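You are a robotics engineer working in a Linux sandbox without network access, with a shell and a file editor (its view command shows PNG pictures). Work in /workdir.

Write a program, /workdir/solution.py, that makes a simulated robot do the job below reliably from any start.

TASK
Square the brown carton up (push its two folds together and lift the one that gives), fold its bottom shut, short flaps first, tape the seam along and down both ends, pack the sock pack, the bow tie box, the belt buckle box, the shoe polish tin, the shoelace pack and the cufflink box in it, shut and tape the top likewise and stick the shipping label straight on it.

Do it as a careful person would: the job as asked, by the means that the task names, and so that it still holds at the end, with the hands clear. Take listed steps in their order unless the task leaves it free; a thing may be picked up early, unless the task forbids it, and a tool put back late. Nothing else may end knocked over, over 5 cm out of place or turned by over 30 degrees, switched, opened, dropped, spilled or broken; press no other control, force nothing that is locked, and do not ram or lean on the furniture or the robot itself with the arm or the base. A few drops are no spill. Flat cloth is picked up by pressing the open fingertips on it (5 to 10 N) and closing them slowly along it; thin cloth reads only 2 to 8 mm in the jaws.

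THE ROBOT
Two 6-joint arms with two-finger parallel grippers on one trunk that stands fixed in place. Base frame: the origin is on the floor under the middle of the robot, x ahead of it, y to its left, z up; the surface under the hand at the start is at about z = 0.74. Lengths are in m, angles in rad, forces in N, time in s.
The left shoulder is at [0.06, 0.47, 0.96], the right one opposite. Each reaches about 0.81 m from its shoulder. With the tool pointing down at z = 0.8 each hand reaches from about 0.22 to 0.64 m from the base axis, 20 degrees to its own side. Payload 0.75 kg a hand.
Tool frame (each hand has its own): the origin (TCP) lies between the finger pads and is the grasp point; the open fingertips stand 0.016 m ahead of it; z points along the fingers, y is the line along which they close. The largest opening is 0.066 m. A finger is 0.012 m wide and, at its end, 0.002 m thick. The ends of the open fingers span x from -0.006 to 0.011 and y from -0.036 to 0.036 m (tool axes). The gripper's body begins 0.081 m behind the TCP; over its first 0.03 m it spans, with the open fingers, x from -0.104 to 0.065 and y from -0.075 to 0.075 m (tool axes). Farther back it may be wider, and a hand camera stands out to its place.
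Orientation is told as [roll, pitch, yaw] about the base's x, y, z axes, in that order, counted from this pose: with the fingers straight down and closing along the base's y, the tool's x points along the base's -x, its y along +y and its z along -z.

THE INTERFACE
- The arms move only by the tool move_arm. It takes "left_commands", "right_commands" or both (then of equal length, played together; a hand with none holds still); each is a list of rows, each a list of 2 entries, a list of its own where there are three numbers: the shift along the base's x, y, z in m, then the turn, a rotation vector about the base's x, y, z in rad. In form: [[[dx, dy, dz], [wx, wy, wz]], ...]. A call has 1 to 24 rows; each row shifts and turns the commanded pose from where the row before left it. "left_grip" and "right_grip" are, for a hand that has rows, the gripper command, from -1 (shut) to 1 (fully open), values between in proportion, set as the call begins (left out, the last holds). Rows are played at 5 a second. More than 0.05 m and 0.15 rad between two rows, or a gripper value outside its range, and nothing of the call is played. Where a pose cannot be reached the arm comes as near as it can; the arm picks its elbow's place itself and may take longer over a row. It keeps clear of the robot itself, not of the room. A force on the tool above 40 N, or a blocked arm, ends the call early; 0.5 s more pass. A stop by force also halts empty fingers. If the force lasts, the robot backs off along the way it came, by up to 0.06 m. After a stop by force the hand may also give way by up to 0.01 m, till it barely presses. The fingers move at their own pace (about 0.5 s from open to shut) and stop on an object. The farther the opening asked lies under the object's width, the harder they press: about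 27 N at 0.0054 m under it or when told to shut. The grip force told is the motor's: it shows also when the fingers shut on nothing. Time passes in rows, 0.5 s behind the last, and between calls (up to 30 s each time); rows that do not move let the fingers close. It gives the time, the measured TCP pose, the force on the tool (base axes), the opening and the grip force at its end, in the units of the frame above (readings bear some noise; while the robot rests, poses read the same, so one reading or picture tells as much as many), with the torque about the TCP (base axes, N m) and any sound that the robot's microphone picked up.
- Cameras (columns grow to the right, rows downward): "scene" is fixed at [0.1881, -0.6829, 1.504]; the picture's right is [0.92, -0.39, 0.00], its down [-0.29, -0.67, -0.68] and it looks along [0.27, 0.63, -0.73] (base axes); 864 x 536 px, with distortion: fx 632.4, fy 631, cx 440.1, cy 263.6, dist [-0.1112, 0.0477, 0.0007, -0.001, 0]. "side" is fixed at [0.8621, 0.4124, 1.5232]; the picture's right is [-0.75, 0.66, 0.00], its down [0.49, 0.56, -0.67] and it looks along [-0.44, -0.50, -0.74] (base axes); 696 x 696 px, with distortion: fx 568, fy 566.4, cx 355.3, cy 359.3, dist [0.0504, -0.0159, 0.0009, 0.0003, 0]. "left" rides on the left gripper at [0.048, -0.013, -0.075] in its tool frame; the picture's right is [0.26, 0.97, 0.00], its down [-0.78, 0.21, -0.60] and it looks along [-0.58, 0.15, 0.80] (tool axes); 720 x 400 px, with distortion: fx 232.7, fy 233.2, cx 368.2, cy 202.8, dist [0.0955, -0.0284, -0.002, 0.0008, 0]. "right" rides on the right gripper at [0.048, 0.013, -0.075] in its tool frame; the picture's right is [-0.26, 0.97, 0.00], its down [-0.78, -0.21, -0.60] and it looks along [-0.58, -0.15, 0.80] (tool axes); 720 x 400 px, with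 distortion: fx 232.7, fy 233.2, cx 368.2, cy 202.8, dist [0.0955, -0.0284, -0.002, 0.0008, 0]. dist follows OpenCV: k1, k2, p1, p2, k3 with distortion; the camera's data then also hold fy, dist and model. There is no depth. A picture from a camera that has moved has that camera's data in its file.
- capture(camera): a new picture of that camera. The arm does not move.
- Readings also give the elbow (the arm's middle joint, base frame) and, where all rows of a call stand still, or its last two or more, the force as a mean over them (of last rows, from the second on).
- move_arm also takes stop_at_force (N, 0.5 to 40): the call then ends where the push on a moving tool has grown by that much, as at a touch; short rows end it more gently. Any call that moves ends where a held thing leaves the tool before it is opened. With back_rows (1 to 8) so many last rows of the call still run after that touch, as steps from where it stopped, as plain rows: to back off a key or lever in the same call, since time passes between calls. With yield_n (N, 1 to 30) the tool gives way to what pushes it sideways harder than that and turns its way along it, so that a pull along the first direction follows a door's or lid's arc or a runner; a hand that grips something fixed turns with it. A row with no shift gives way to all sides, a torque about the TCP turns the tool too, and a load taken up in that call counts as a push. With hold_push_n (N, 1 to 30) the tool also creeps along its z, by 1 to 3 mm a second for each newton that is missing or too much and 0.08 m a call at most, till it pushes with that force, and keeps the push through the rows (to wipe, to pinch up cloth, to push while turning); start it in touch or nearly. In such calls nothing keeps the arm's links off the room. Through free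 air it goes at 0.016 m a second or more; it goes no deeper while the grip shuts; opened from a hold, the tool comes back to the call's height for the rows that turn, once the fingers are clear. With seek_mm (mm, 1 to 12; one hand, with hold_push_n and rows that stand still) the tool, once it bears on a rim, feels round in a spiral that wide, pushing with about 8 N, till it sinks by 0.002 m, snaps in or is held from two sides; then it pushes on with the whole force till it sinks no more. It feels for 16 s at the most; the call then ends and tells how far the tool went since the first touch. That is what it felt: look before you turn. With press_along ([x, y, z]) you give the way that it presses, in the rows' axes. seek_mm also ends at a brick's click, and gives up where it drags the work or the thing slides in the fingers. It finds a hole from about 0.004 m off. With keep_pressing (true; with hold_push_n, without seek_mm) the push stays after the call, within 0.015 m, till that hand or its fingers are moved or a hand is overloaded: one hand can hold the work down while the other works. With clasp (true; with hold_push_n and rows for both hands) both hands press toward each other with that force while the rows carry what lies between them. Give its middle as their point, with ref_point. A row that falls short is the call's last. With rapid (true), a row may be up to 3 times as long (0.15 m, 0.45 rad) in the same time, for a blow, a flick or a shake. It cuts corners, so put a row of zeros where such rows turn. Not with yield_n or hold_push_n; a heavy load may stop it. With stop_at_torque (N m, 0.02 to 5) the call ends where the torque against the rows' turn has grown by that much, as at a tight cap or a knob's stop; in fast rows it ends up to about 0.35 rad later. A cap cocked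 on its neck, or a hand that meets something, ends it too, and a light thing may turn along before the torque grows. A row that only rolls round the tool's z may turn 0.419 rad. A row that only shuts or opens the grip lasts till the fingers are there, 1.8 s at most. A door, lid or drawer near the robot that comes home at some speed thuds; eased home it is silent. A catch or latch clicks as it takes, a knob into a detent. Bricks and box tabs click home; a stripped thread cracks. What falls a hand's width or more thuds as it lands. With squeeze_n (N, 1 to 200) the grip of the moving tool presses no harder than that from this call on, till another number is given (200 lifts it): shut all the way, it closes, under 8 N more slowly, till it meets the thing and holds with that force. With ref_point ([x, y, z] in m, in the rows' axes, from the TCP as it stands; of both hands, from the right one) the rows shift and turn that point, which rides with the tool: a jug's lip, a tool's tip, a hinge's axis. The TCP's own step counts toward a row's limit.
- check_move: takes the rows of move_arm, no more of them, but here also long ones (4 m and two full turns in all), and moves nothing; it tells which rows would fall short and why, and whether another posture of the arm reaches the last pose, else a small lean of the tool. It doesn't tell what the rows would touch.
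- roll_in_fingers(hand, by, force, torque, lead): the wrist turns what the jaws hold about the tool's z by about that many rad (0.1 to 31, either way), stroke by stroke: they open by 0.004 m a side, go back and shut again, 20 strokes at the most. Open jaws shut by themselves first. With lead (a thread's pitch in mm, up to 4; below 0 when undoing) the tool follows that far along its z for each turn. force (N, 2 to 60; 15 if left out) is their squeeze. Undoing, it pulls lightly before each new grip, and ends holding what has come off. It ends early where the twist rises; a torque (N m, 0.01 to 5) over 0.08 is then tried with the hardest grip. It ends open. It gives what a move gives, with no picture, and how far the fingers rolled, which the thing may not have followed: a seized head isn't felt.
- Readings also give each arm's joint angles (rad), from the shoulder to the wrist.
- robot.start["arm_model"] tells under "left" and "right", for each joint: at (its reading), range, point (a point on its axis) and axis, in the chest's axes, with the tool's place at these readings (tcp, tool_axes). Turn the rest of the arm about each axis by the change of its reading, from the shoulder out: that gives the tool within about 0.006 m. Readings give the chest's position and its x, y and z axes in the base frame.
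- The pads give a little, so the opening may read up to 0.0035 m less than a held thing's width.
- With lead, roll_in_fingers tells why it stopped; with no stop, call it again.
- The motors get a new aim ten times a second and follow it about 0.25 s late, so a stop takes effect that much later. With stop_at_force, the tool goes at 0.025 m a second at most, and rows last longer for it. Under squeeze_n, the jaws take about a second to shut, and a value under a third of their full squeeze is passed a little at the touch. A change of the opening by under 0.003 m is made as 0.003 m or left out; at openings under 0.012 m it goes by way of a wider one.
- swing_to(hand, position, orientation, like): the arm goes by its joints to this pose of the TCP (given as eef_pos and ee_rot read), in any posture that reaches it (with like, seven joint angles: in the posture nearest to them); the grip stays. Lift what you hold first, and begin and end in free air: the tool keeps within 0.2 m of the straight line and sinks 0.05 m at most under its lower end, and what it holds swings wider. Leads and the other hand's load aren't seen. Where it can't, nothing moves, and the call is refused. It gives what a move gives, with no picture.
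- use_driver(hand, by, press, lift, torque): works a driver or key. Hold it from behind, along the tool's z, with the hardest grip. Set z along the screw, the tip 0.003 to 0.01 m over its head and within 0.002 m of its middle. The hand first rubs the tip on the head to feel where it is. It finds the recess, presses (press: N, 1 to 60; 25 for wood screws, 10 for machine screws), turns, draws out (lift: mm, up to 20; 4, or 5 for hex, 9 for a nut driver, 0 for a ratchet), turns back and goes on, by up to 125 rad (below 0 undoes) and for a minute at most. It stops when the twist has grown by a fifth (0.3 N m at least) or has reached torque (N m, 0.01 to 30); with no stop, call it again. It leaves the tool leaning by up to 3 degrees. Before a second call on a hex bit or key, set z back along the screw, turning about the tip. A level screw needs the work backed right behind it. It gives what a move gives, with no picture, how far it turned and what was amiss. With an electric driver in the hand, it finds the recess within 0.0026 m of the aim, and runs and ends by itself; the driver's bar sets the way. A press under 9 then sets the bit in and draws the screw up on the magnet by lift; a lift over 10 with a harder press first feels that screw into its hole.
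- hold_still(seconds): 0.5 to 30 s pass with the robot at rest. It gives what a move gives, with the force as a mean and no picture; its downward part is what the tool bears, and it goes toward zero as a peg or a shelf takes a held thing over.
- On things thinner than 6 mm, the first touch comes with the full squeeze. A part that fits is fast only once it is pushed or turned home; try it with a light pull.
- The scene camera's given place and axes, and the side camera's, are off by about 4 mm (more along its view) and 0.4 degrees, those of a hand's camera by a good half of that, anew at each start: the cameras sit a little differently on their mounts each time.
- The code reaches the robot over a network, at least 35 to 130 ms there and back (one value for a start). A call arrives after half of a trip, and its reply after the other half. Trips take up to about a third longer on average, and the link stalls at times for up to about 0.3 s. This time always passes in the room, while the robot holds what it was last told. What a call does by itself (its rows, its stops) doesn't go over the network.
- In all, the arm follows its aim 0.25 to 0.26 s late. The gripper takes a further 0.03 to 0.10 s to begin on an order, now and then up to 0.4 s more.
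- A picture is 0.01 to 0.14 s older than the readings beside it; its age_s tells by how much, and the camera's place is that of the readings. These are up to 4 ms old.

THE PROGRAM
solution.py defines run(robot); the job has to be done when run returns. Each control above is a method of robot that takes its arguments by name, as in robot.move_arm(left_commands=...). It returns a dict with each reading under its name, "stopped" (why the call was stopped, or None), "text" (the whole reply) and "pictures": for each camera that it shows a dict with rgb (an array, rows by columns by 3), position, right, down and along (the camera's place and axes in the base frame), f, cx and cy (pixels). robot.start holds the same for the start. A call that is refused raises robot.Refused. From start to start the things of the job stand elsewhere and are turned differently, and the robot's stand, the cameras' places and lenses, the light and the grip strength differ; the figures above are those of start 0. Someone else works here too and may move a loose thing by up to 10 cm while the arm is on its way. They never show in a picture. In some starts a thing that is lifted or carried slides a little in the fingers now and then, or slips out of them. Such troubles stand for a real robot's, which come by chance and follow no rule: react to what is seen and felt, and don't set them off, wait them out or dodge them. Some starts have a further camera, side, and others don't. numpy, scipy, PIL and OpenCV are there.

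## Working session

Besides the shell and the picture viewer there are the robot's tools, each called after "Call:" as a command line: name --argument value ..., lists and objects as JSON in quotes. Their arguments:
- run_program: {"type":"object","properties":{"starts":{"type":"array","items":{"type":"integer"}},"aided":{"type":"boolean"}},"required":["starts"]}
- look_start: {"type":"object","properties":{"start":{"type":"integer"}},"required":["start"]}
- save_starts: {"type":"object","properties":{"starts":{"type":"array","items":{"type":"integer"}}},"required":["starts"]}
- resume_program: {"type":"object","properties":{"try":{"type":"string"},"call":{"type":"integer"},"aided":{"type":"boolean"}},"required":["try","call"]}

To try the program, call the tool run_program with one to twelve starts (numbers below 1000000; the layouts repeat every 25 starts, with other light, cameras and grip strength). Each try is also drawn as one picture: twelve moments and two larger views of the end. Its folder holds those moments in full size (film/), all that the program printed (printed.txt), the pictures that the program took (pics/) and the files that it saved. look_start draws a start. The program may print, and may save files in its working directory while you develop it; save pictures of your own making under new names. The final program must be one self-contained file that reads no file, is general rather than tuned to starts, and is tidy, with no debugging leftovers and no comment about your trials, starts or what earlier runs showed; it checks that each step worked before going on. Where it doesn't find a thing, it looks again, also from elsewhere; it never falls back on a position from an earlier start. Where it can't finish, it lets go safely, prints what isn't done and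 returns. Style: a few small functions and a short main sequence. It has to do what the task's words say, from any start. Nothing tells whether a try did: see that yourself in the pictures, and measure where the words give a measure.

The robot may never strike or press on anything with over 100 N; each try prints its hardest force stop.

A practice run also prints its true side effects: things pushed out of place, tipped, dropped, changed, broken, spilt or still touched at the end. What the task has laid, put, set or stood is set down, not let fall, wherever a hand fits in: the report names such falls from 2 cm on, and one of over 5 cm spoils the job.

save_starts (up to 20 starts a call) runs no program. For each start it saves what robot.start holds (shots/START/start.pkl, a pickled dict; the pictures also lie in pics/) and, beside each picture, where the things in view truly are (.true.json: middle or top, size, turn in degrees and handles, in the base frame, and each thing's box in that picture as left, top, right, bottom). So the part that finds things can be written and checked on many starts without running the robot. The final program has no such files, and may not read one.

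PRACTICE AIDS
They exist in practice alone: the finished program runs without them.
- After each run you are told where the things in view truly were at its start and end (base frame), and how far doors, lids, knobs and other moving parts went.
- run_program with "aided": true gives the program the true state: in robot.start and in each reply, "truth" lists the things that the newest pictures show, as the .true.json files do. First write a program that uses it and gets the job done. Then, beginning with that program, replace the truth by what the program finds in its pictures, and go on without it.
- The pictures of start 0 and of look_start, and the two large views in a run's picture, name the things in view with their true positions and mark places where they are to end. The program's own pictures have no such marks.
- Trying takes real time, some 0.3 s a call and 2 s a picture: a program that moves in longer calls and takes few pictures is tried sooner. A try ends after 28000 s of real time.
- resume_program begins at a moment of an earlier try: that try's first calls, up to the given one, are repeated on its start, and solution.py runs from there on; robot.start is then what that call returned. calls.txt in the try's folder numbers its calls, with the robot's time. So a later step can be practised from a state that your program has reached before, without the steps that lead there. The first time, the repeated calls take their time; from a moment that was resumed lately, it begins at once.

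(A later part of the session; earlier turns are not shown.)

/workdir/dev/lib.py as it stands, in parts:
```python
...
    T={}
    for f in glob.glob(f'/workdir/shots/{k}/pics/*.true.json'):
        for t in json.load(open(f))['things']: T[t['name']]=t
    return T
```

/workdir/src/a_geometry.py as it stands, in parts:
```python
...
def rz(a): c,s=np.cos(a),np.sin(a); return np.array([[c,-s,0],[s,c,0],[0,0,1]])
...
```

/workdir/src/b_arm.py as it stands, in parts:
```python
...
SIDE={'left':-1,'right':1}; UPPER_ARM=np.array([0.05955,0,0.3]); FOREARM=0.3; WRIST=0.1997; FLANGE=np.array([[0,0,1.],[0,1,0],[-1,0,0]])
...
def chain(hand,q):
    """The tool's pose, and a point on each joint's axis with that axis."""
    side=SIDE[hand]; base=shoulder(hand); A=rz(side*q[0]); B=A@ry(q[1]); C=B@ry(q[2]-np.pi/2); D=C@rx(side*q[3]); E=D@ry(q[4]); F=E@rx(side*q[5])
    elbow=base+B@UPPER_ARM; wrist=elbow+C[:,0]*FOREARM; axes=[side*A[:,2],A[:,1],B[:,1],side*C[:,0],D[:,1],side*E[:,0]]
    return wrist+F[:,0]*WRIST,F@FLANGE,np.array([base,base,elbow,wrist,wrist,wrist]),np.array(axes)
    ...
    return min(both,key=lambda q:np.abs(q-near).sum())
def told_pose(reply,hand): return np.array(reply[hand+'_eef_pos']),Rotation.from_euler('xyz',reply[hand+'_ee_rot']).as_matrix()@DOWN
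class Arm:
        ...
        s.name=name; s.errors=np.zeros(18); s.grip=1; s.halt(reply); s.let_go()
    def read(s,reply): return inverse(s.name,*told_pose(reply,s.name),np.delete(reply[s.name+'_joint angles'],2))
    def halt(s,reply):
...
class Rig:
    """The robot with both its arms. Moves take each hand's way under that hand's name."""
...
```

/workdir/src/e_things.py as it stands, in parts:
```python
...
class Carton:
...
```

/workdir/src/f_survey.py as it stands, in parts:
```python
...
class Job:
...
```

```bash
        """Servo through poses in free air."""
        return s.servo(**{hand:[(pose,NO_PUSH) for pose in way] for hand,way in ways.items()})
    def swing(s,arm,q):
        """Let the robot itself take an arm to these joints, which also brings the commanded pose back in step."""
        before=arm.q; p,M=arm.aim(q); angles=Rotation.from_matrix(M@DOWN.T).as_euler('xyz')
        try: reply=s.call('swing_to',hand=arm.name,position=p.tolist(),orientation=angles.tolist(),like=np.insert(q,2,0).tolist())
        except s.robot.Refused: arm.q=before; return s.play(**{arm.name:arm.sweep(q)})
        arm.sent=p,M; arm.in_step=True
        if reply['stopped']: arm.halt(reply)
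        return arm.in_step
    def slew(s,arm,goal):
        """Straight move of the joints; rows cannot pass a straight wrist, so that stretch is swung."""
        path=arm.sweep(goal); least=0.12 if min(arm.q[4],goal[4])>0.12 else 0.3
        while path:
            bent=[abs(q[4])>least for q in path]
            if bent[0] and abs(arm.q[4])>least and arm.in_step: n=(bent+[False]).index(False); fine=s.play(**{arm.name:path[:n]})
            else: n=min((bent+[True]).index(True)+1,len(path),10); fine=s.swing(arm,path[n-1])
            if not fine: return False
            if np.abs(arm.read(s.reply)-arm.q).max()>0.5 and abs(arm.q[4])>0.12: arm.halt(s.reply); return False
            path=path[n:]
        return True
    def shoot(s,name): return View(s,name,s.call('capture',camera=name))
E
cat > src/c_plan.py <<'E'
SECTION='Ways through free air'
NOTE='Spheres (x, y, z, radius) that cover a finger and the rest of the hand, in tool axes.'
FINGER=np.array([[.002,.002,.012,.005],[.001,.005,-.002,.010],[0,.008,-.02,.016],[.012,.011,-.043,.016],[-.012,.011,-.043,.016],[0,.01,-.065,.021]])
PALM=np.array([[0,y,-.086,.023] for y in (-.058,-.03,0,.03,.058)]+[[0,0,-.115,.04],[0,.03,-.115,.028],[0,-.03,-.115,.028],[0,0,-.16,.035],[0,0,-.2,.042],[-.094,0,-.112,.033],[-.055,0,-.125,.02],[.055,0,-.08,.016],[.04,0,-.095,.016]])
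FINGERTIPS=np.array([[x,y,0.016] for x in (-0.004,0.007) for y in (-0.002,0.002)]); TIP=FINGERTIPS.mean(0)
NOTE="The layer of things on the table, what stands behind it, and the robot's own deck."
ROOM=[block([-1,-2,0],[2,2,.82]),block([.69,-2,0],[2,2,1.06]),block([-.5,-.62,0],[.16,.62,.83])]
WRISTS=np.array([[0,0,1.5,*wrist] for wrist in [(0,1,0),(0,-1,0),(2,-1,-2),(2,1,-2),(-2,1,2),(-2,-1,2),(3,1,0),(-3,1,0),(2,1,2),(-2,1,-2)]])
def poke(point,normal,M):
    """Pose in which the shut fingertips, turned as M, touch a point of a face."""
    return point-M@TIP-normal*((FINGERTIPS-TIP)@M.T@normal).min(),M
def attitude(spin,across,along):
    """Axes of a hand that points down, spun by some degrees and slanted by two slopes."""
    return tool([across,along,-1],rz(rad(spin))@Y)
def raised(arm,pose,height):
    """A pose above the given one, leant towards the shoulder if the arm needs that."""
    axis=unit(np.cross(pose[0]-shoulder(arm.name),Z))
    for lean in np.arange(0,0.7,0.1):
        p,M=pose[0]+Z*height,rv(axis*lean)@pose[1]
        if norm(p-M[:,2]*WRIST-shoulder(arm.name))<0.58: break
    return p,M
def body(arm,q,grip=None):
    """Spheres that cover the arm, its hand and what the hand holds."""
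    p,M,points,_=chain(arm.name,q+arm.errors[:6]); finger=FINGER+[0,0.0165*((arm.grip if grip is None else grip)+1),0,0]
    hand=np.vstack([finger,finger*[1,-1,1,1],PALM,arm.held]); links=np.vstack([np.linspace(points[2],points[3],7)[:-1],np.linspace(points[2],points[0],7)[1:4]])
    return np.vstack([np.column_stack([p+hand[:,:3]@M.T,hand[:,3]]),np.column_stack([links,np.full(len(links),0.042)])])
def room_for(arm,pose,stacked,grip):
    """How far the arm keeps from the solids at a pose, less a little if its elbow or wrist is nearly straight."""
    for near in WRISTS[:3]:
        try: q=arm.solve(pose,near)
        except Unreachable: continue
        return min(gaps(body(arm,q,grip),stacked).min(),0.012)-0.01*ramp(q[2],0.9,0.5)-0.01*ramp(abs(q[4]),0.5,0.1)
    return -1
def join(start,goal,clear):
    """Grow a random tree of clear joint moves from either end until the two meet."""
    trees=[[[start]],[[goal]]]; chance=np.random.default_rng(0); low=LOW+[1.6,.7,.55,.05,2.2 if min(start[4],goal[4])>0 else .05,.05]
    for k in range(1500):
        q=start+(goal-start)*chance.random()+chance.normal([0,-.25,0,0,0,0],np.array([.3,.35,.3,.5,.5,.5])*(1+k/300)); q=np.clip(q,low,HIGH-[1,.05,.3,.05,.05,.05])
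        near=min(trees[k%2],key=lambda way:np.abs(way[-1]-q).sum()); q=near[-1]+(q-near[-1])*min(1,chance.uniform(0.15,1.5)/np.abs(q-near[-1]).max())
        if clear(near[-1],q):
            trees[k%2].append(near+[q]); far=min(trees[1-k%2],key=lambda way:np.abs(way[-1]-q).sum())
            if clear(q,far[-1]): return (near+[q]+far[::-1])[::1-2*(k%2)]
    raise Unreachable('there is no free way for the arm')
def route(arm,goal,other,solids):
    """Corners of a joint path to the goal that keeps clear of the solids and of the other arm."""
    stacked=stack(ROOM+solids); them=body(other,other.q)
    def room(q):
        mine=body(arm,q); return np.append(gaps(mine,stacked).min(0),(norm(mine[:,None,:3]-them[:,:3])-mine[:,3:]-them[:,3]).min()-0.015)
    ends=[(q,room(q)) for q in (arm.q,goal)]
    def free(q): return (room(q)>=np.min([np.minimum(0.025,there-0.004+0.03*np.abs(q-end).max()) for end,there in ends],0)).all()
    def clear(a,b):
        n=int(np.abs((b-a)*[1,1,1,.5,.6,.35]).max()/0.035)+1
        return all(free(a+(b-a)*k/n) for k in sorted(range(1,n+1),key=lambda k:-(k&-k)))
    if clear(arm.q,goal): return [goal]
    way=join(arm.q,goal,clear)
    for _ in range(2):
        rest=[q for a,b in zip(way,way[1:]) for q in ((a+b)/2,b)]; way=way[:1]
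        while rest:
            k=next(k for k in reversed(range(len(rest))) if k==0 or clear(way[-1],rest[k])); way.append(rest[k]); rest=rest[k+1:]
    return way[1:]
def posture(arm,poses,fits=lambda path:True):
    """Joints for the first of the poses from which all of them can be followed."""
    seen=[]; paths=[]; trouble=Unreachable(f'the {arm.name} arm has no fit posture')
    for near in WRISTS:
        try:
            q=arm.solve(poses[0],near)
            if not any(np.allclose(q,other) for other in seen): seen.append(q); paths.append(np.array([q]+arm.track(poses[1:],q=q)))
        except Unreachable as why: trouble=why
    paths=list(filter(fits,paths))
    if not paths: raise trouble
    return min(paths,key=lambda path:np.abs(np.diff(path,axis=0)).sum()+0.3*np.abs(path[0]-arm.q).sum()+0.5*np.abs(path[:,3]).max())[0]
def travel(rig,arm,goal,solids,grip=None):
    """Bring an arm through free air to some joints, or to the start of a list of poses."""
    q=posture(arm,goal) if isinstance(goal,list) else goal; arm.relax()
    if grip is not None and grip!=arm.grip: rig.grip(arm,grip)
    for _ in range(4):
        if np.allclose(arm.q,q) or all(rig.slew(arm,corner) for corner in route(arm,q,rig.other(arm),solids)): return
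    raise Unreachable(f'the {arm.name} arm is held up on its way')
E
cat > src/d_vision.py <<'E'
SECTION='Seeing'
NOTE="Paints: hue and its spread (degrees), then the ranges of saturation and of brightness against the table's."
CARD=(32,10,0.2,1.1,0.12,9); BLUE=(212,8,0.3,1.1,0.12,9); ORANGE=(33,7,0.53,1.1,0.12,9); WHITE=(0,180,-1,0.14,1.09,9); DARK=(0,180,-1,1.1,-1,0.5)
LIGHT=(0,180,-1,0.16,0.7,9); BARE=(0,180,-1,0.11,0.5,1.07)
def balance(rgb):
    """A picture's colours against those of the grey table."""
    picture=cv2.GaussianBlur(rgb.astype(np.float32),(0,0),0.7)+2; some=picture[::4,::4].reshape(-1,3); red,green,blue=np.log(some).T
    grey=some[(np.abs(red-blue-0.08)<0.25)&(np.abs(red+blue-2*green)<0.16)&(some[:,1]>70)]
    return picture/(np.median(grey[grey[:,1]>=np.percentile(grey[:,1],60)],0) if len(grey)>100 else np.float32([150,146,137]))
class View:
    """A picture, and where its camera was once the errors of the arm and of the mount are allowed for."""
    def __init__(s,rig,name,reply):
        picture=reply['pictures'][name]; s.name=name; s.colour=balance(picture['rgb']); s.maps={}; s.size=np.array(s.colour.shape[1::-1])
        s.focus=np.array([picture['f'],picture.get('fy',picture['f'])]); s.centre=np.array([picture['cx'],picture['cy']]); s.dist=np.array(picture.get('dist',[0]*5),float)
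        s.mount=np.array(picture['position']),tool(picture['along'],np.array(picture['down'])); s.arm=rig.arms.get(name)
        if s.arm: p,M=told_pose(reply,name); s.q=s.arm.read(reply); s.mount=(s.mount[0]-p)@M,M.T@s.mount[1]
        s.correct(s.arm.errors if s.arm else rig.scene_errors)
    def correct(s,errors):
        p,M=s.arm.pose(s.q,errors) if s.arm else (np.zeros(3),np.eye(3))
        s.position=p+M@(s.mount[0]+errors[-6:-3]); s.axes=M@rv(errors[-3:])@s.mount[1]; return s
    def project(s,points):
        local=(np.atleast_2d(points)-s.position)@s.axes; x,y=local[:,:2].T/local[:,2]; k1,k2,p1,p2,k3=s.dist; r=np.minimum(x*x+y*y,3); g=1+k1*r+k2*r*r+k3*r**3
        return np.column_stack([x*g+2*p1*x*y+p2*(r+2*x*x),y*g+p1*(r+2*y*y)+2*p2*x*y])*s.focus+s.centre
    def sees(s,points):
        ahead=(points-s.position)@s.axes[:,2]>0.02; return ahead&(np.abs(s.project(points)-s.size/2)<s.size/2-4).all(1)
    def rays(s,pixels):
        flat=((pixels-s.centre)/s.focus).reshape(-1,1,2); flat=cv2.undistortPointsIter(flat,np.eye(3),s.dist,None,None,(3,30,1e-8))[:,0]
        return np.column_stack([flat,np.ones(len(flat))])@s.axes.T
    def sample(s,picture,points): return ndimage.map_coordinates(picture,s.project(points).T[::-1],order=1)
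    def hsv(s):
        """Hue, saturation, and brightness against that of the table near by."""
        if 'hsv' not in s.maps:
            hue,saturation,value=cv2.split(cv2.cvtColor(s.colour,cv2.COLOR_RGB2HSV)); grey=(saturation<0.12)&(value>0.55); level=np.ones_like(value)
            for limit in (0.45,0.2,0.12,0.08):
                weight=(grey&(np.abs(value/level-1)<limit))[::4,::4].astype(np.float32); blur=[ndimage.gaussian_filter(part,10) for part in (weight*value[::4,::4],weight)]
                level=cv2.resize((blur[0]+0.01)/(blur[1]+0.01),value.shape[::-1])
            s.maps['hsv']=hue,saturation,value/level
        return s.maps['hsv']
    def likeness(s,paint):
        """How much each pixel speaks for (up to 1) or against (down to -1) a paint; the dark robot says nothing."""
        if paint not in s.maps:
            hue,saturation,value=s.hsv(); shade,spread,pale,deep,dim,bright=paint
            like=ramp(np.abs(wrap(hue-shade,360)),spread+5,spread)*ramp(np.minimum(saturation-pale,deep-saturation),-0.05,0.05)*ramp(np.minimum(value-dim,bright-value),-0.03,0.03)
            s.maps[paint]=(like-(1-like)*(1-(value<0.42)*ramp(saturation,0.35,0.25))).astype(np.float32)
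        return s.maps[paint]
    def card_edges(s):
        """A map whose steps are the carton's outline, and where the robot hides that outline."""
        if 'edges' not in s.maps:
            red,green,blue=cv2.split(np.log(s.colour)); value=s.colour.max(2)
            card=ramp(red-blue,0.1,0.4)*ramp(np.abs(green-0.6*red-0.4*blue),0.22,0.14); dark=((value<0.42)&(card<0.6))|(value<0.16)
            s.maps['edges']=np.maximum(card,ramp(value,0.55,0.25)),cv2.dilate(cv2.morphologyEx(dark.astype(np.uint8),cv2.MORPH_OPEN,np.ones((7,7))),np.ones((5,5)))
        return s.maps['edges']
    def blobs(s,paint,height,least,most):
        """Where the patches of a paint with an area between least and most lie, if they are that high above the table."""
        _,_,stats,middles=cv2.connectedComponentsWithStats(cv2.morphologyEx((s.likeness(paint)>0).astype(np.uint8),cv2.MORPH_CLOSE,np.ones((3,3))))
        rays=s.rays(np.nan_to_num(middles)); depth=(TABLE+height-s.position[2])/rays[:,2]; points=s.position+rays*depth[:,None]; area=stats[:,4]*(depth/s.focus[0])**2
        return list(points[(depth>0)&(area>least)&(area<most)&(points[:,0]>0.2)&(points[:,0]<0.8)&(np.abs(points[:,1])<0.75),:2][:20])
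    def cover(s,paint,hulls):
        """Sum of a paint's likeness over the picture of some convex hulls, and the area of that picture."""
        shapes=[np.clip(s.project(points),-2000,2000) for points in hulls if ((points-s.position)@s.axes[:,2]).min()>0.01]
        if not shapes: return 0,0
        low=np.maximum(np.vstack(shapes).min(0).astype(int)-1,0); high=np.maximum(np.vstack(shapes).max(0).astype(int)+3,0); like=s.likeness(paint)[low[1]:high[1],low[0]:high[0]]
        if not like.size: return 0,0
        mask=np.zeros(like.shape,np.uint8)
        for shape in shapes: cv2.fillConvexPoly(mask,cv2.convexHull(((shape-low)*16).astype(np.int32)),255,cv2.LINE_AA,4)
        return (like*mask).sum()/255,(np.abs(like)*mask).sum()/255
def drum(middle,radius,half): return np.array([[radius*np.cos(a),radius*np.sin(a),z] for a in np.arange(24)*np.pi/12 for z in (-half,half)])+middle
def agreement(views,parts):
    """How many more pixels speak for the parts (paint, hulls) than against them, and that as a share."""
    score,area=np.sum([view.cover(*part) for view in views for part in parts],0); return score,score/max(area,100)
def match(views,model,guesses,steps,keep=2):
    """The parameters near the best guesses at which a model's parts fit the views best, and how well they fit."""
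    def cost(x): return -agreement(views,model(x))[0]
    found=[minimize(cost,x,method='Nelder-Mead',options=dict(initial_simplex=np.vstack([x,x+np.diag(steps)]),xatol=0.04*min(steps),fatol=5,maxfev=60*len(x))) for x in sorted(map(np.array,guesses),key=cost)[:keep]]
    if not found: return None,-1
    x=min(found,key=lambda result:result.fun).x; return x,agreement(views,model(x))[1]
def struck(view,pixels,solids):
    """Whether the rays through some pixels meet any of the solids."""
    rays=view.rays(pixels); hit=np.zeros(len(rays),bool)
    for middle,M,half in solids:
        way=rays@M+1e-12; start=(view.position-middle)@M; enter=((-np.sign(way)*half-start)/way).max(1)
        hit|=(enter>0)&(enter<((np.sign(way)*half-start)/way).min(1))
    return hit
def points_on(solids,which,local):
    middles,axes,_=stack(solids); return middles[which]+np.einsum('nij,nj->ni',axes[which],local)
def outline(view,solids):
    """Points on the outline of some boards: which board, where on it, the pixel, and the outward normal."""
    samples=[]
    for k,(_,_,half) in enumerate(solids):
        for axis in (0,1):
            shares=np.linspace(-1,1,int(half[axis]/0.004)+2)[1:-1]
            samples+=[[k,*half*np.insert([a,b],axis,share),axis] for a in (-1.,1.) for b in (-1,1) for share in shares]
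    samples=np.array(samples); samples=samples[view.sees(points_on(solids,samples[:,0].astype(int),samples[:,1:4]))]; which,local=samples[:,0].astype(int),samples[:,1:4]
    if not len(which): return which,local,np.zeros((0,2)),np.zeros((0,2))
    pixels=view.project(points_on(solids,which,local)); along=view.project(points_on(solids,which,local+0.001*np.eye(3)[samples[:,4].astype(int)]))-pixels
    normals=along[:,::-1]*[1,-1]/(norm(along)[:,None]+1e-9); ahead,behind=(struck(view,pixels+side*normals,solids) for side in (0.3,-0.3))
    normals[ahead]*=-1; keep=(ahead!=behind)&~struck(view,pixels+4*normals,solids)
    return which[keep],local[keep],pixels[keep],normals[keep]
def seek_edges(view,pixels,normals,reach):
    """For each pixel: whether it is in sight, whether the card ends within reach along its normal, and where."""
    steps=np.arange(-reach-4,reach+5); line=(pixels[:,None]+steps[None,:,None]*normals[:,None]).transpose(2,0,1)[::-1]; card,hidden=view.card_edges()
    card=ndimage.map_coordinates(card,line,order=1,mode='nearest'); hidden=ndimage.map_coordinates(hidden,line,order=0,cval=1)
    fall=ndimage.correlate1d(card,[.25]*4+[0]+[-.25]*4)[:,4:-4]*(1-ndimage.maximum_filter1d(hidden,9)[:,4:-4]); best=(fall-0.25*np.abs(steps[4:-4])/reach).argmax(1)
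    weight=np.maximum(-np.diff(card),0)*(np.abs(steps[:-1]+0.5-steps[best+4,None])<2.6); offset=weight@(steps[:-1]+0.5)/(weight.sum(1)+1e-6)
    return hidden[:,reach+4]==0,(fall[np.arange(len(best)),best]>0.5)&(weight.sum(1)>0.3),pixels+offset[:,None]*normals
def fit_outline(guess,sigma,model,reaches):
    """Fit a model, which gives boards and views, to the card's outline; also tells the share of the outline that agrees."""
    x=guess
    for reach in reaches:
        solids,views=model(x); found=[]; in_sight=0
        for view in views:
            which,local,pixels,normals=outline(view,solids); seen,there,edges=seek_edges(view,pixels,normals,reach)
            found.append((which[there],local[there],edges[there],normals[there])); in_sight+=seen.sum()
        def misses(x):
            solids,views=model(x)
            return np.concatenate([((view.project(points_on(solids,which,local))-edges)*normals).sum(1) for view,(which,local,edges,normals) in zip(views,found)])
        def cost(x):
            miss=misses(x)/max(reach/4,0.8); return np.r_[0.5*np.sign(miss)*np.sqrt(np.log1p(miss**2)),(x-guess)/sigma]
        x=least_squares(cost,x,x_scale=sigma,max_nfev=12).x
    return x,(np.abs(misses(x))<2).sum()/max(in_sight,50)
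def view_pose(arm,target,eye,roll):
    """Tool pose whose camera, at the eye, has the target a little above the fingers."""
    M=tool(target-eye,np.cross(Z,target-shoulder(arm.name)))@rz(roll)@ry(0.5); return eye-M@[0.048,0.013*SIDE[arm.name],-0.075],M
def look(rig,arm,target,stands,solids):
    """Views of a target from some stands (back, aside, above, roll), moved along the line of sight where need be."""
    ahead=unit((target-shoulder(arm.name))*[1,1,0]); views=[]
    for back,aside,above,roll in stands:
        for more in (0,0.04,-0.04,0.08,-0.08,0.12,-0.12,0.16,0.2,0.25,0.3,0.35):
            eye=np.minimum(target-ahead*(back+more)+np.cross(Z,ahead)*aside+Z*above,[0.54,1,2])
            try:
                q=arm.solve(view_pose(arm,target,eye,roll),WRISTS[0])
                if q[2]>0.8 and gaps(body(arm,q),stack(ROOM+solids)).min()>0.02: travel(rig,arm,q,solids); views.append(rig.shoot(arm.name)); break
            except Unreachable: continue
    return views
E
cat > src/e_things.py <<'E'
SECTION='The things of the job'
LONG=0.24; SHORT=0.17; TALL=0.106; FLAP=0.085; BOARD=0.0035; FLAT=rad(2.2)
class Carton:
    """The carton, lying on a long wall or upright. Its place is that of the middle of its walls; its flaps are those at the
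    end to be worked on, in degrees inward, and at the other end they stand straight until that end is sealed."""
    def __init__(s,place,upright=False,sealed=False):
        s.place=np.array(place,float); s.upright=upright; s.sealed=sealed; s.corner=np.pi/2; s.flaps=np.zeros(4)
    def rim(s): return TALL+(BOARD if s.sealed else FLAP+0.001)
    def at(s,point,M=np.eye(3)):
        """A pose given from the middle of the upper rim, with x across the seam and y along it."""
        K=rz(s.place[2]); return spot(s.place,s.rim())+K@point,K@M
    def state(s): return np.r_[s.place,s.corner,rad(s.flaps)]
    def boards(s,state=None):
        """The four walls and the eight flaps as solids."""
        state=s.state() if state is None else state; K=rz(state[2])@ry(s.upright*np.pi/2); across=np.array([0,-np.cos(state[3]),np.sin(state[3])])*SHORT/2
        middle=spot(state,s.rim()-TALL/2 if s.upright else BOARD+across[2]); folds=[-across-Y*LONG/2,-across+Y*LONG/2,across+Y*LONG/2,across-Y*LONG/2]; boards=[]
        for k in range(4):
            a,b=folds[k],folds[(k+1)%4]; along=unit(b-a); inward=np.cross(X,along); wall=(a+b-inward*BOARD)/2; half=TALL/2-k%2*0.004
            boards.append((wall,X,along,[half,norm(b-a)/2,BOARD/2]))
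            for end,angle in ((-1,state[4+k]),(1,s.sealed*np.pi/2)):
                out=end*X*np.cos(angle)+inward*np.sin(angle); boards.append((wall+end*half*X+out*FLAP/2,out,along,[FLAP/2,norm(b-a)/2-0.002-k%2*0.001,BOARD/2]))
        return [(middle+K@centre,K@np.column_stack([x,y,np.cross(x,y)]),np.array(half)) for centre,x,y,half in boards]
    def find(s,views,corner_range,flap_range):
        """Take the carton's state from the views; the ranges tell by how many degrees its folds may have changed."""
        def parts(x): return [(CARD,list(map(corners,s.boards(np.r_[x,s.state()[len(x):]]))))]
        sigma=np.r_[0.03,0.03,0.2,rad(corner_range),rad(flap_range)*np.ones(4)]; n=4 if corner_range>10 else 3
        guesses=[s.state()[:n]]+[np.r_[*s.place[:2],heading,s.corner][:n] for heading in s.place[2]+rad([-40,-20,20,40])]
        guesses+=[np.r_[xy,guess[2:]] for guess in guesses for view in views for xy in view.blobs(CARD,s.boards()[3][0][2]-TABLE,0.012,0.3)]
        x,_=match(views,parts,guesses,[0.015,0.015,0.1,0.2][:n],1)
        state,share=fit_outline(np.r_[x,s.state()[n:]],sigma,lambda x:(s.boards(x),views),(20,12,7,4,3))
        if share>0.5: s.place,s.corner,s.flaps=state[:3],state[3],np.degrees(state[4:])
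        return share>0.5
E
cat > src/f_survey.py <<'E'
SECTION='Finding one\'s bearings'
ARM_SIGMA=np.array([.015,.015,.015,.05,.05,.04]+[.008]*6+[.002]*3+[.004]*3); SCENE_SIGMA=np.array([.005]*3+[.006]*3)
ALL_ROUND=[(0.10,0,0.33,0),(0.12,0.1,0.28,1.3),(0.22,0.12,0.24,0.3),(0.26,0,0.22,0),(0.22,-0.12,0.24,-0.3),(0.12,-0.1,0.28,-1.3),(0,0,0.27,-2.2)]
class Job:
    """The robot and what it knows about the table."""
    def __init__(s,robot):
        s.rig=Rig(robot); s.box=None; s.gun=None; s.label=None; s.goods=[]; s.clutter=[]
    def around(s,*but):
        """Everything on the table as solids, but for some things."""
        things=[thing for thing in (s.gun,s.label,*s.goods) if thing and thing.place is not None and thing not in but]
        return s.clutter+[solid for thing in things for solid in thing.solids()]+(s.box.boards() if s.box and s.box not in but else [])
    def park(s,*arms):
        for arm in arms or s.rig.arms.values(): travel(s.rig,arm,PARK,s.around())
def find_flat(views):
    """The flat carton's rough place."""
    def parts(x): return [(CARD,[corners((spot(x,0.005),rz(x[2]),[TALL/2+FLAP,(LONG+SHORT)/2,0.001]))])]
    guesses=[(*xy,heading) for view in views for xy in view.blobs(CARD,0,0.02,0.2) for heading in rad([-60,-30,0,30,60,90])]
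    place,share=match(views,parts,guesses,[0.02,0.02,0.1])
    if share<0.5: return None
    box=Carton([*place[:2],wrap(place[2],np.pi)]); box.corner=FLAT; return box
def calibrate(rig,box,views):
    """Find the errors of both arms and of the cameras, and the flat carton's place, from its outline in all the views."""
    share_of={'left':slice(3,21),'right':slice(21,39),'scene':slice(39,45)}
    def model(x): return box.boards(np.r_[x[:3],FLAT,np.zeros(4)]),[view.correct(x[share_of[view.name]]) for view in views]
    x,share=fit_outline(np.r_[box.place,np.zeros(42)],np.r_[0.02,0.02,0.05,ARM_SIGMA,ARM_SIGMA,SCENE_SIGMA],model,(35,20,8,4,3))
    if share>0.6: box.place=x[:3]; rig.left.errors,rig.right.errors,rig.scene_errors=(x[part] for part in share_of.values())
    return share>0.6
def get_bearings(job):
    rig=job.rig; views=[View(rig,name,rig.reply) for name in ('scene',*SIDE)]; job.park()
    for attempt in range(3):
        views+=[rig.shoot('scene')]; box=find_flat(views); middle=spot(box.place if box else (0.45,0.15-0.3*attempt)); views=[]
        for arm in (rig.right,rig.left): views+=look(rig,arm,middle,ALL_ROUND,[]); job.park(arm)
        views+=[rig.shoot('scene')]
        if box and calibrate(rig,box,views): job.box=box; return views
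    raise Trouble('the flat carton was not found')
def look_over(job):
    rig=job.rig; views=[]
    for arm,targets in ((rig.right,[(0.45,-0.5)]),(rig.left,[(0.45,0.05),(0.55,0.25),(0.35,0.3),(0.45,0.55)])):
        for target in targets: views+=look(rig,arm,spot(target),[(0.05,0.07,0.32,0),(0.12,-0.09,0.3,0)],job.around())
        job.park(arm)
    return views
def survey(job):
    views=get_bearings(job); views+=look_over(job); job.views=views
E
cat > src/z_main.py <<'E'
STEPS=[('survey',survey)]
E
cat > dev/h.py <<'E'
# ---- dev harness
import sys, os, pickle, json, glob, time, traceback
LOG=open('log.txt','w'); np.set_printoptions(precision=3,suppress=True,linewidth=220); deg=np.degrees
def log(*a): print(*a,file=LOG); LOG.flush()
TRUTH={}; FRESH={}; COUNT=[0]; _call=Rig.call
def _logged(s,name,**kw):
    try: r=_call(s,name,**kw)
    except s.robot.Refused as e: COUNT[0]+=1; log(COUNT[0],'!! refused',name,str(e)[:150]); raise
    COUNT[0]+=1
    for t in r.get('truth',[]): TRUTH[t['name']]=t; FRESH[t['name']]=COUNT[0]
    if name=='capture': log(COUNT[0],'capture',kw['camera']); return r
    for h,a in s.arms.items():
        if h+'_commands' in kw or kw.get('hand')==h:
            q=a.read(r); p,M=a.pose(q); p0,M0=a.pose()
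            log(COUNT[0],name[0],h[0],'at',p,'err',np.round((p-p0)*1000).astype(int),'rot',np.round(turn_of(M@M0.T)*1000).astype(int),'push',np.round(a.push,1),'w',r[h+'_width'],'q',np.round(q,2),'F',r[h+'_force'])
    extra=[l for l in r['text'].split('\n') if l and not l.startswith(('left_','right_','chest','clock','left joints allow','right joints allow','stops so far'))]
    if extra and extra!=['heard: rip']: log('   !!',COUNT[0],str(extra)[:200])
    return r
Rig.call=_logged
def now(n): return TRUTH[n] if n in TRUTH and COUNT[0]-FRESH[n]<25 else None
def true_box():
    f=lambda *ns:' '.join(('%.0f'%now('brown carton '+n)['now'] if now('brown carton '+n) else '.') for n in ns); c=now('brown carton'); W=('front','left','back','right')
    return f"{c and (c['centre'],c['yaw'],c['tilt'])} wall {f('right wall')} bot {f(*[w+' bottom flap' for w in W])} top {f(*[w+' top flap' for w in W])}"
def watch(name,after,owner=None):
    f=getattr(owner,name) if owner else globals().get(name)
    if f is None: return
    def g(*a,**k):
        t=time.process_time(); out=f(*a,**k)
        try: after(out,time.process_time()-t,*a,**k)
        except Exception as e: log('## watch failed',name,repr(e))
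        return out
    setattr(owner,name,g) if owner else globals().__setitem__(name,g)
SHARE=[0]
watch('fit_outline',lambda out,t,*a:SHARE.__setitem__(0,out[1]))
def box_error(box):
    c=now('brown carton')
    if not c: return ''
    m=min((b[0] for b in box.boards()[::6]),key=lambda m:norm(m-c['centre'])); return f"ERR {np.round((m-c['centre'])*1000).astype(int)} {wrap(deg(box.place[2])-c['yaw']-90,180):.1f}"
watch('find',lambda out,t,box,views,*a:log('##',COUNT[0],'box',out,f'{SHARE[0]:.2f} {t:.0f}s',box.place[:2],f'{deg(box.place[2]):.1f} c{deg(box.corner):.0f}',np.round(box.flaps).astype(int),box_error(box),'|',true_box()),Carton)
watch('calibrate',lambda out,t,rig,box,views:log('##',COUNT[0],'cal',out,f'{SHARE[0]:.2f} {t:.0f}s n={len(views)}',box.place,box_error(box),'\n',*[f'{np.round(e*1000).astype(int)}\n' for e in (rig.left.errors,rig.right.errors,rig.scene_errors)]))
if os.path.exists('/workdir/dev/h2.py'): exec(open('/workdir/dev/h2.py').read())
class Pickler(pickle.Pickler):
    def persistent_id(s,o):
        if isinstance(o,type) and o.__name__ in globals() and globals()[o.__name__] is o and o.__name__!='Rotation': return o.__name__
class Unpickler(pickle.Unpickler):
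    def persistent_load(s,n): return globals()[n]
def checkpoint(job,k):
    rig=job.rig; robot,reply=rig.robot,rig.reply; rig.robot=None; rig.reply={a:b for a,b in reply.items() if a!='pictures'}; views=job.__dict__.pop('views',None)
    with open(f'ck_{k}.pkl','wb') as f: Pickler(f).dump((COUNT[0],job,TRUTH,FRESH))
    rig.robot,rig.reply=robot,reply
def restore(run,k):
    with open(sorted(glob.glob(f'/workdir/runs/{run}*/ck_{k}.pkl'))[0],'rb') as f: COUNT[0],job,T,F=Unpickler(f).load()
    TRUTH.update(T); FRESH.update(F); return job
_shoot=Rig.shoot; SHOTS=[]
def _kept(s,name):
    v=_shoot(s,name); SHOTS.append((COUNT[0],name,{k:w for k,w in s.reply.items() if k not in('pictures','text')}))
    with open('shots.pkl','wb') as f: pickle.dump(SHOTS,f)
    return v
Rig.shoot=_kept
def run(robot):
    first=0
    if RESUME: job=restore(*RESUME); job.rig.robot=robot; first=RESUME[1]
    else: job=Job(robot)
    t0=time.time()
    for k in range(first,min(len(STEPS),STOP)):
        name,step=STEPS[k]; checkpoint(job,k); log('## STEP',k,name,'at call',COUNT[0],f'{time.time()-t0:.0f}s')
        try: step(job)
        except Exception as e:
            log('## FAILED',k,name,repr(e),'\n',''.join(traceback.format_exc().splitlines(True)[-14:])); print('FAILED',k,name,repr(e)); checkpoint(job,'fail')
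            if 'dry' in os.getcwd(): raise
            for n in ('scene','left','right'): job.rig.shoot(n)
            return
    checkpoint(job,k+1); log('## END at call',COUNT[0],f'{time.time()-t0:.0f}s'); print('done',k)
E
cat > mk <<'E'
#!/bin/bash
# mk [STOP] [RUN STEP]: dev build
cd /workdir; R=None; [ -n "$2" ] && R="('$2',$3)"
{ cat src/*.py; echo "RESUME=$R; STOP=${1:-99}"; cat dev/h.py; } > solution.py; python3 -m py_compile solution.py
E
chmod +x mk; ./mk
cat > dev/lib.py <<'E'
import glob,os,json,pickle,sys
os.makedirs('/tmp/off',exist_ok=True); os.chdir('/tmp/off')
for f in sorted(glob.glob('/workdir/src/*.py')): exec(compile(open(f).read(),f,'exec'))
RESUME=None; exec(open('/workdir/dev/h.py').read()); os.chdir('/workdir')
class Start:
    class Refused(Exception): pass
    def __init__(s,k): s.start=pickle.load(open(f'/workdir/shots/{k}/start.pkl','rb'))
def truth0(k):
    T={}
    for f in glob.glob(f'/workdir/shots/{k}/pics/*.true.json'):
        for t in json.load(open(f))['things']: T[t['name']]=t
    return T
E
cat > /tmp/a.py <<'E'
exec(open('/workdir/dev/lib.py').read())
for k in range(25):
    rig=Rig(Start(k)); views=[View(rig,n,rig.reply) for n in ('scene','left','right')]; t=time.time(); box=find_flat(views); TRUTH.update(truth0(k)); FRESH.update({n:0 for n in TRUTH})
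    print(k,box and box_error(box),round(time.time()-t,1),end=' | ')
E
python3 /tmp/a.py
```

```text
0 ERR [-2  5  0] 0.6 0.2 | 1 ERR [-7  4  0] 0.5 0.2 | 2 ERR [18 14  0] -1.4 0.2 | 3 ERR [ 1 -4  0] -1.2 0.2 | 4 ERR [ 0 -1  0] -1.3 0.2 | 5 ERR [-2  1  0] 0.7 0.2 | 6 ERR [-2 22  0] -2.2 0.1 | 7 ERR [-1  0  0] 0.2 0.2 | 8 ERR [ 0 -2  0] -2.5 0.2 | 9 ERR [-6  1  0] 1.1 0.2 | 10 ERR [-16  11   0] -1.5 0.2 | 11 ERR [ 2 -8  0] -2.0 0.2 | 12 ERR [-10   6   0] -3.1 0.2 | 13 ERR [  4 -17   0] -2.3 0.2 | 14 ERR [0 8 0] 0.6 0.2 | 15 ERR [ -1 -10   0] 0.6 0.1 | 16 ERR [7 6 0] -1.3 0.2 | 17 ERR [-5 -9  0] 4.1 0.2 | 18 ERR [1 0 0] 2.3 0.2 | 19 ERR [1 0 0] 2.5 0.2 | 20 ERR [ -5 -10   0] 0.5 0.2 | 21 ERR [14 -1  0] 0.3 0.2 | 22 ERR [2 8 0] 0.5 0.2 | 23 ERR [ -4 -10   0] 4.2 0.2 | 24 ERR [12 -5  0] 0.3 0.2 | 
```

```bash
cd /workdir; cat > dev/fake.py <<'E'
exec(open('/workdir/dev/lib.py').read())
class Fake(Start):
    """ideal robot; pictures are blank"""
    def __init__(s,k):
        Start.__init__(s,k); s.q={h:np.delete(s.start[h+'_joint angles'],2) for h in SIDE}; s.cmd={h:told_pose(s.start,h) for h in SIDE}; s.w={h:0.066 for h in SIDE}; s.n=0; s.thing={h:0 for h in SIDE}
    def reply(s):
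        r={'stopped':None,'text':'','clock':0}; s.n+=1
        for h in SIDE:
            q=s.rig.arms[h].q; p,M=chain(h,q)[:2]; r.update({h+'_eef_pos':p,h+'_ee_rot':Rotation.from_matrix(M@DOWN.T).as_euler('xyz'),h+'_joint angles':np.insert(q,2,0),h+'_width':max(s.w[h],s.thing[h]),h+'_force':[0,0,0]})
        return r
    def move_arm(s,**kw):
        for h in SIDE:
            if h+'_grip' in kw: s.w[h]=0.033*(kw[h+'_grip']+1)
        return s.reply()
    def swing_to(s,**kw): return s.reply()
    def hold_still(s,**kw): return s.reply()
    def capture(s,camera): r=s.reply(); c=dict(s.start['pictures'][camera]); c['rgb']=c['rgb'][:40,:40]; r['pictures']={camera:c}; return r
Rig.shoot=_shoot
E
cat > /tmp/a.py <<'E'
exec(open('/workdir/dev/fake.py').read())
for k in range(25):
    robot=Fake(k); job=Job(robot); robot.rig=job.rig; c=truth0(k)['brown carton']; h=rad(c['yaw']+90); box=Carton([*(np.array(c['centre'])-rz(h)@Y*0.085)[:2],h]); box.corner=FLAT
    find_flat=lambda v:box; calibrate=lambda *a:True; t=time.time(); survey(job); print(k,sum(v.name=='left' for v in job.views),sum(v.name=='right' for v in job.views),robot.n,round(time.time()-t,1),end=' | ')
E
python3 /tmp/a.py
```

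```text
0 15 9 59 0.3 | 1 15 9 59 0.3 | 2 15 9 60 0.3 | 3 15 9 60 0.3 | 4 15 9 59 0.3 | 5 15 9 59 0.3 | 6 15 9 59 0.3 | 7 15 9 59 0.3 | 8 15 9 59 0.3 | 9 14 9 57 0.3 | 10 15 9 59 0.3 | 11 15 9 59 0.3 | 12 15 9 59 0.3 | 13 15 9 59 0.3 | 14 15 9 59 0.3 | 15 15 9 59 0.3 | 16 15 9 59 0.3 | 17 15 9 60 0.3 | 18 15 9 59 0.3 | 19 15 9 59 0.3 | 20 15 9 59 0.3 | 21 15 9 59 0.3 | 22 15 9 59 0.3 | 23 15 9 59 0.3 | 24 15 9 59 0.3 | 
```

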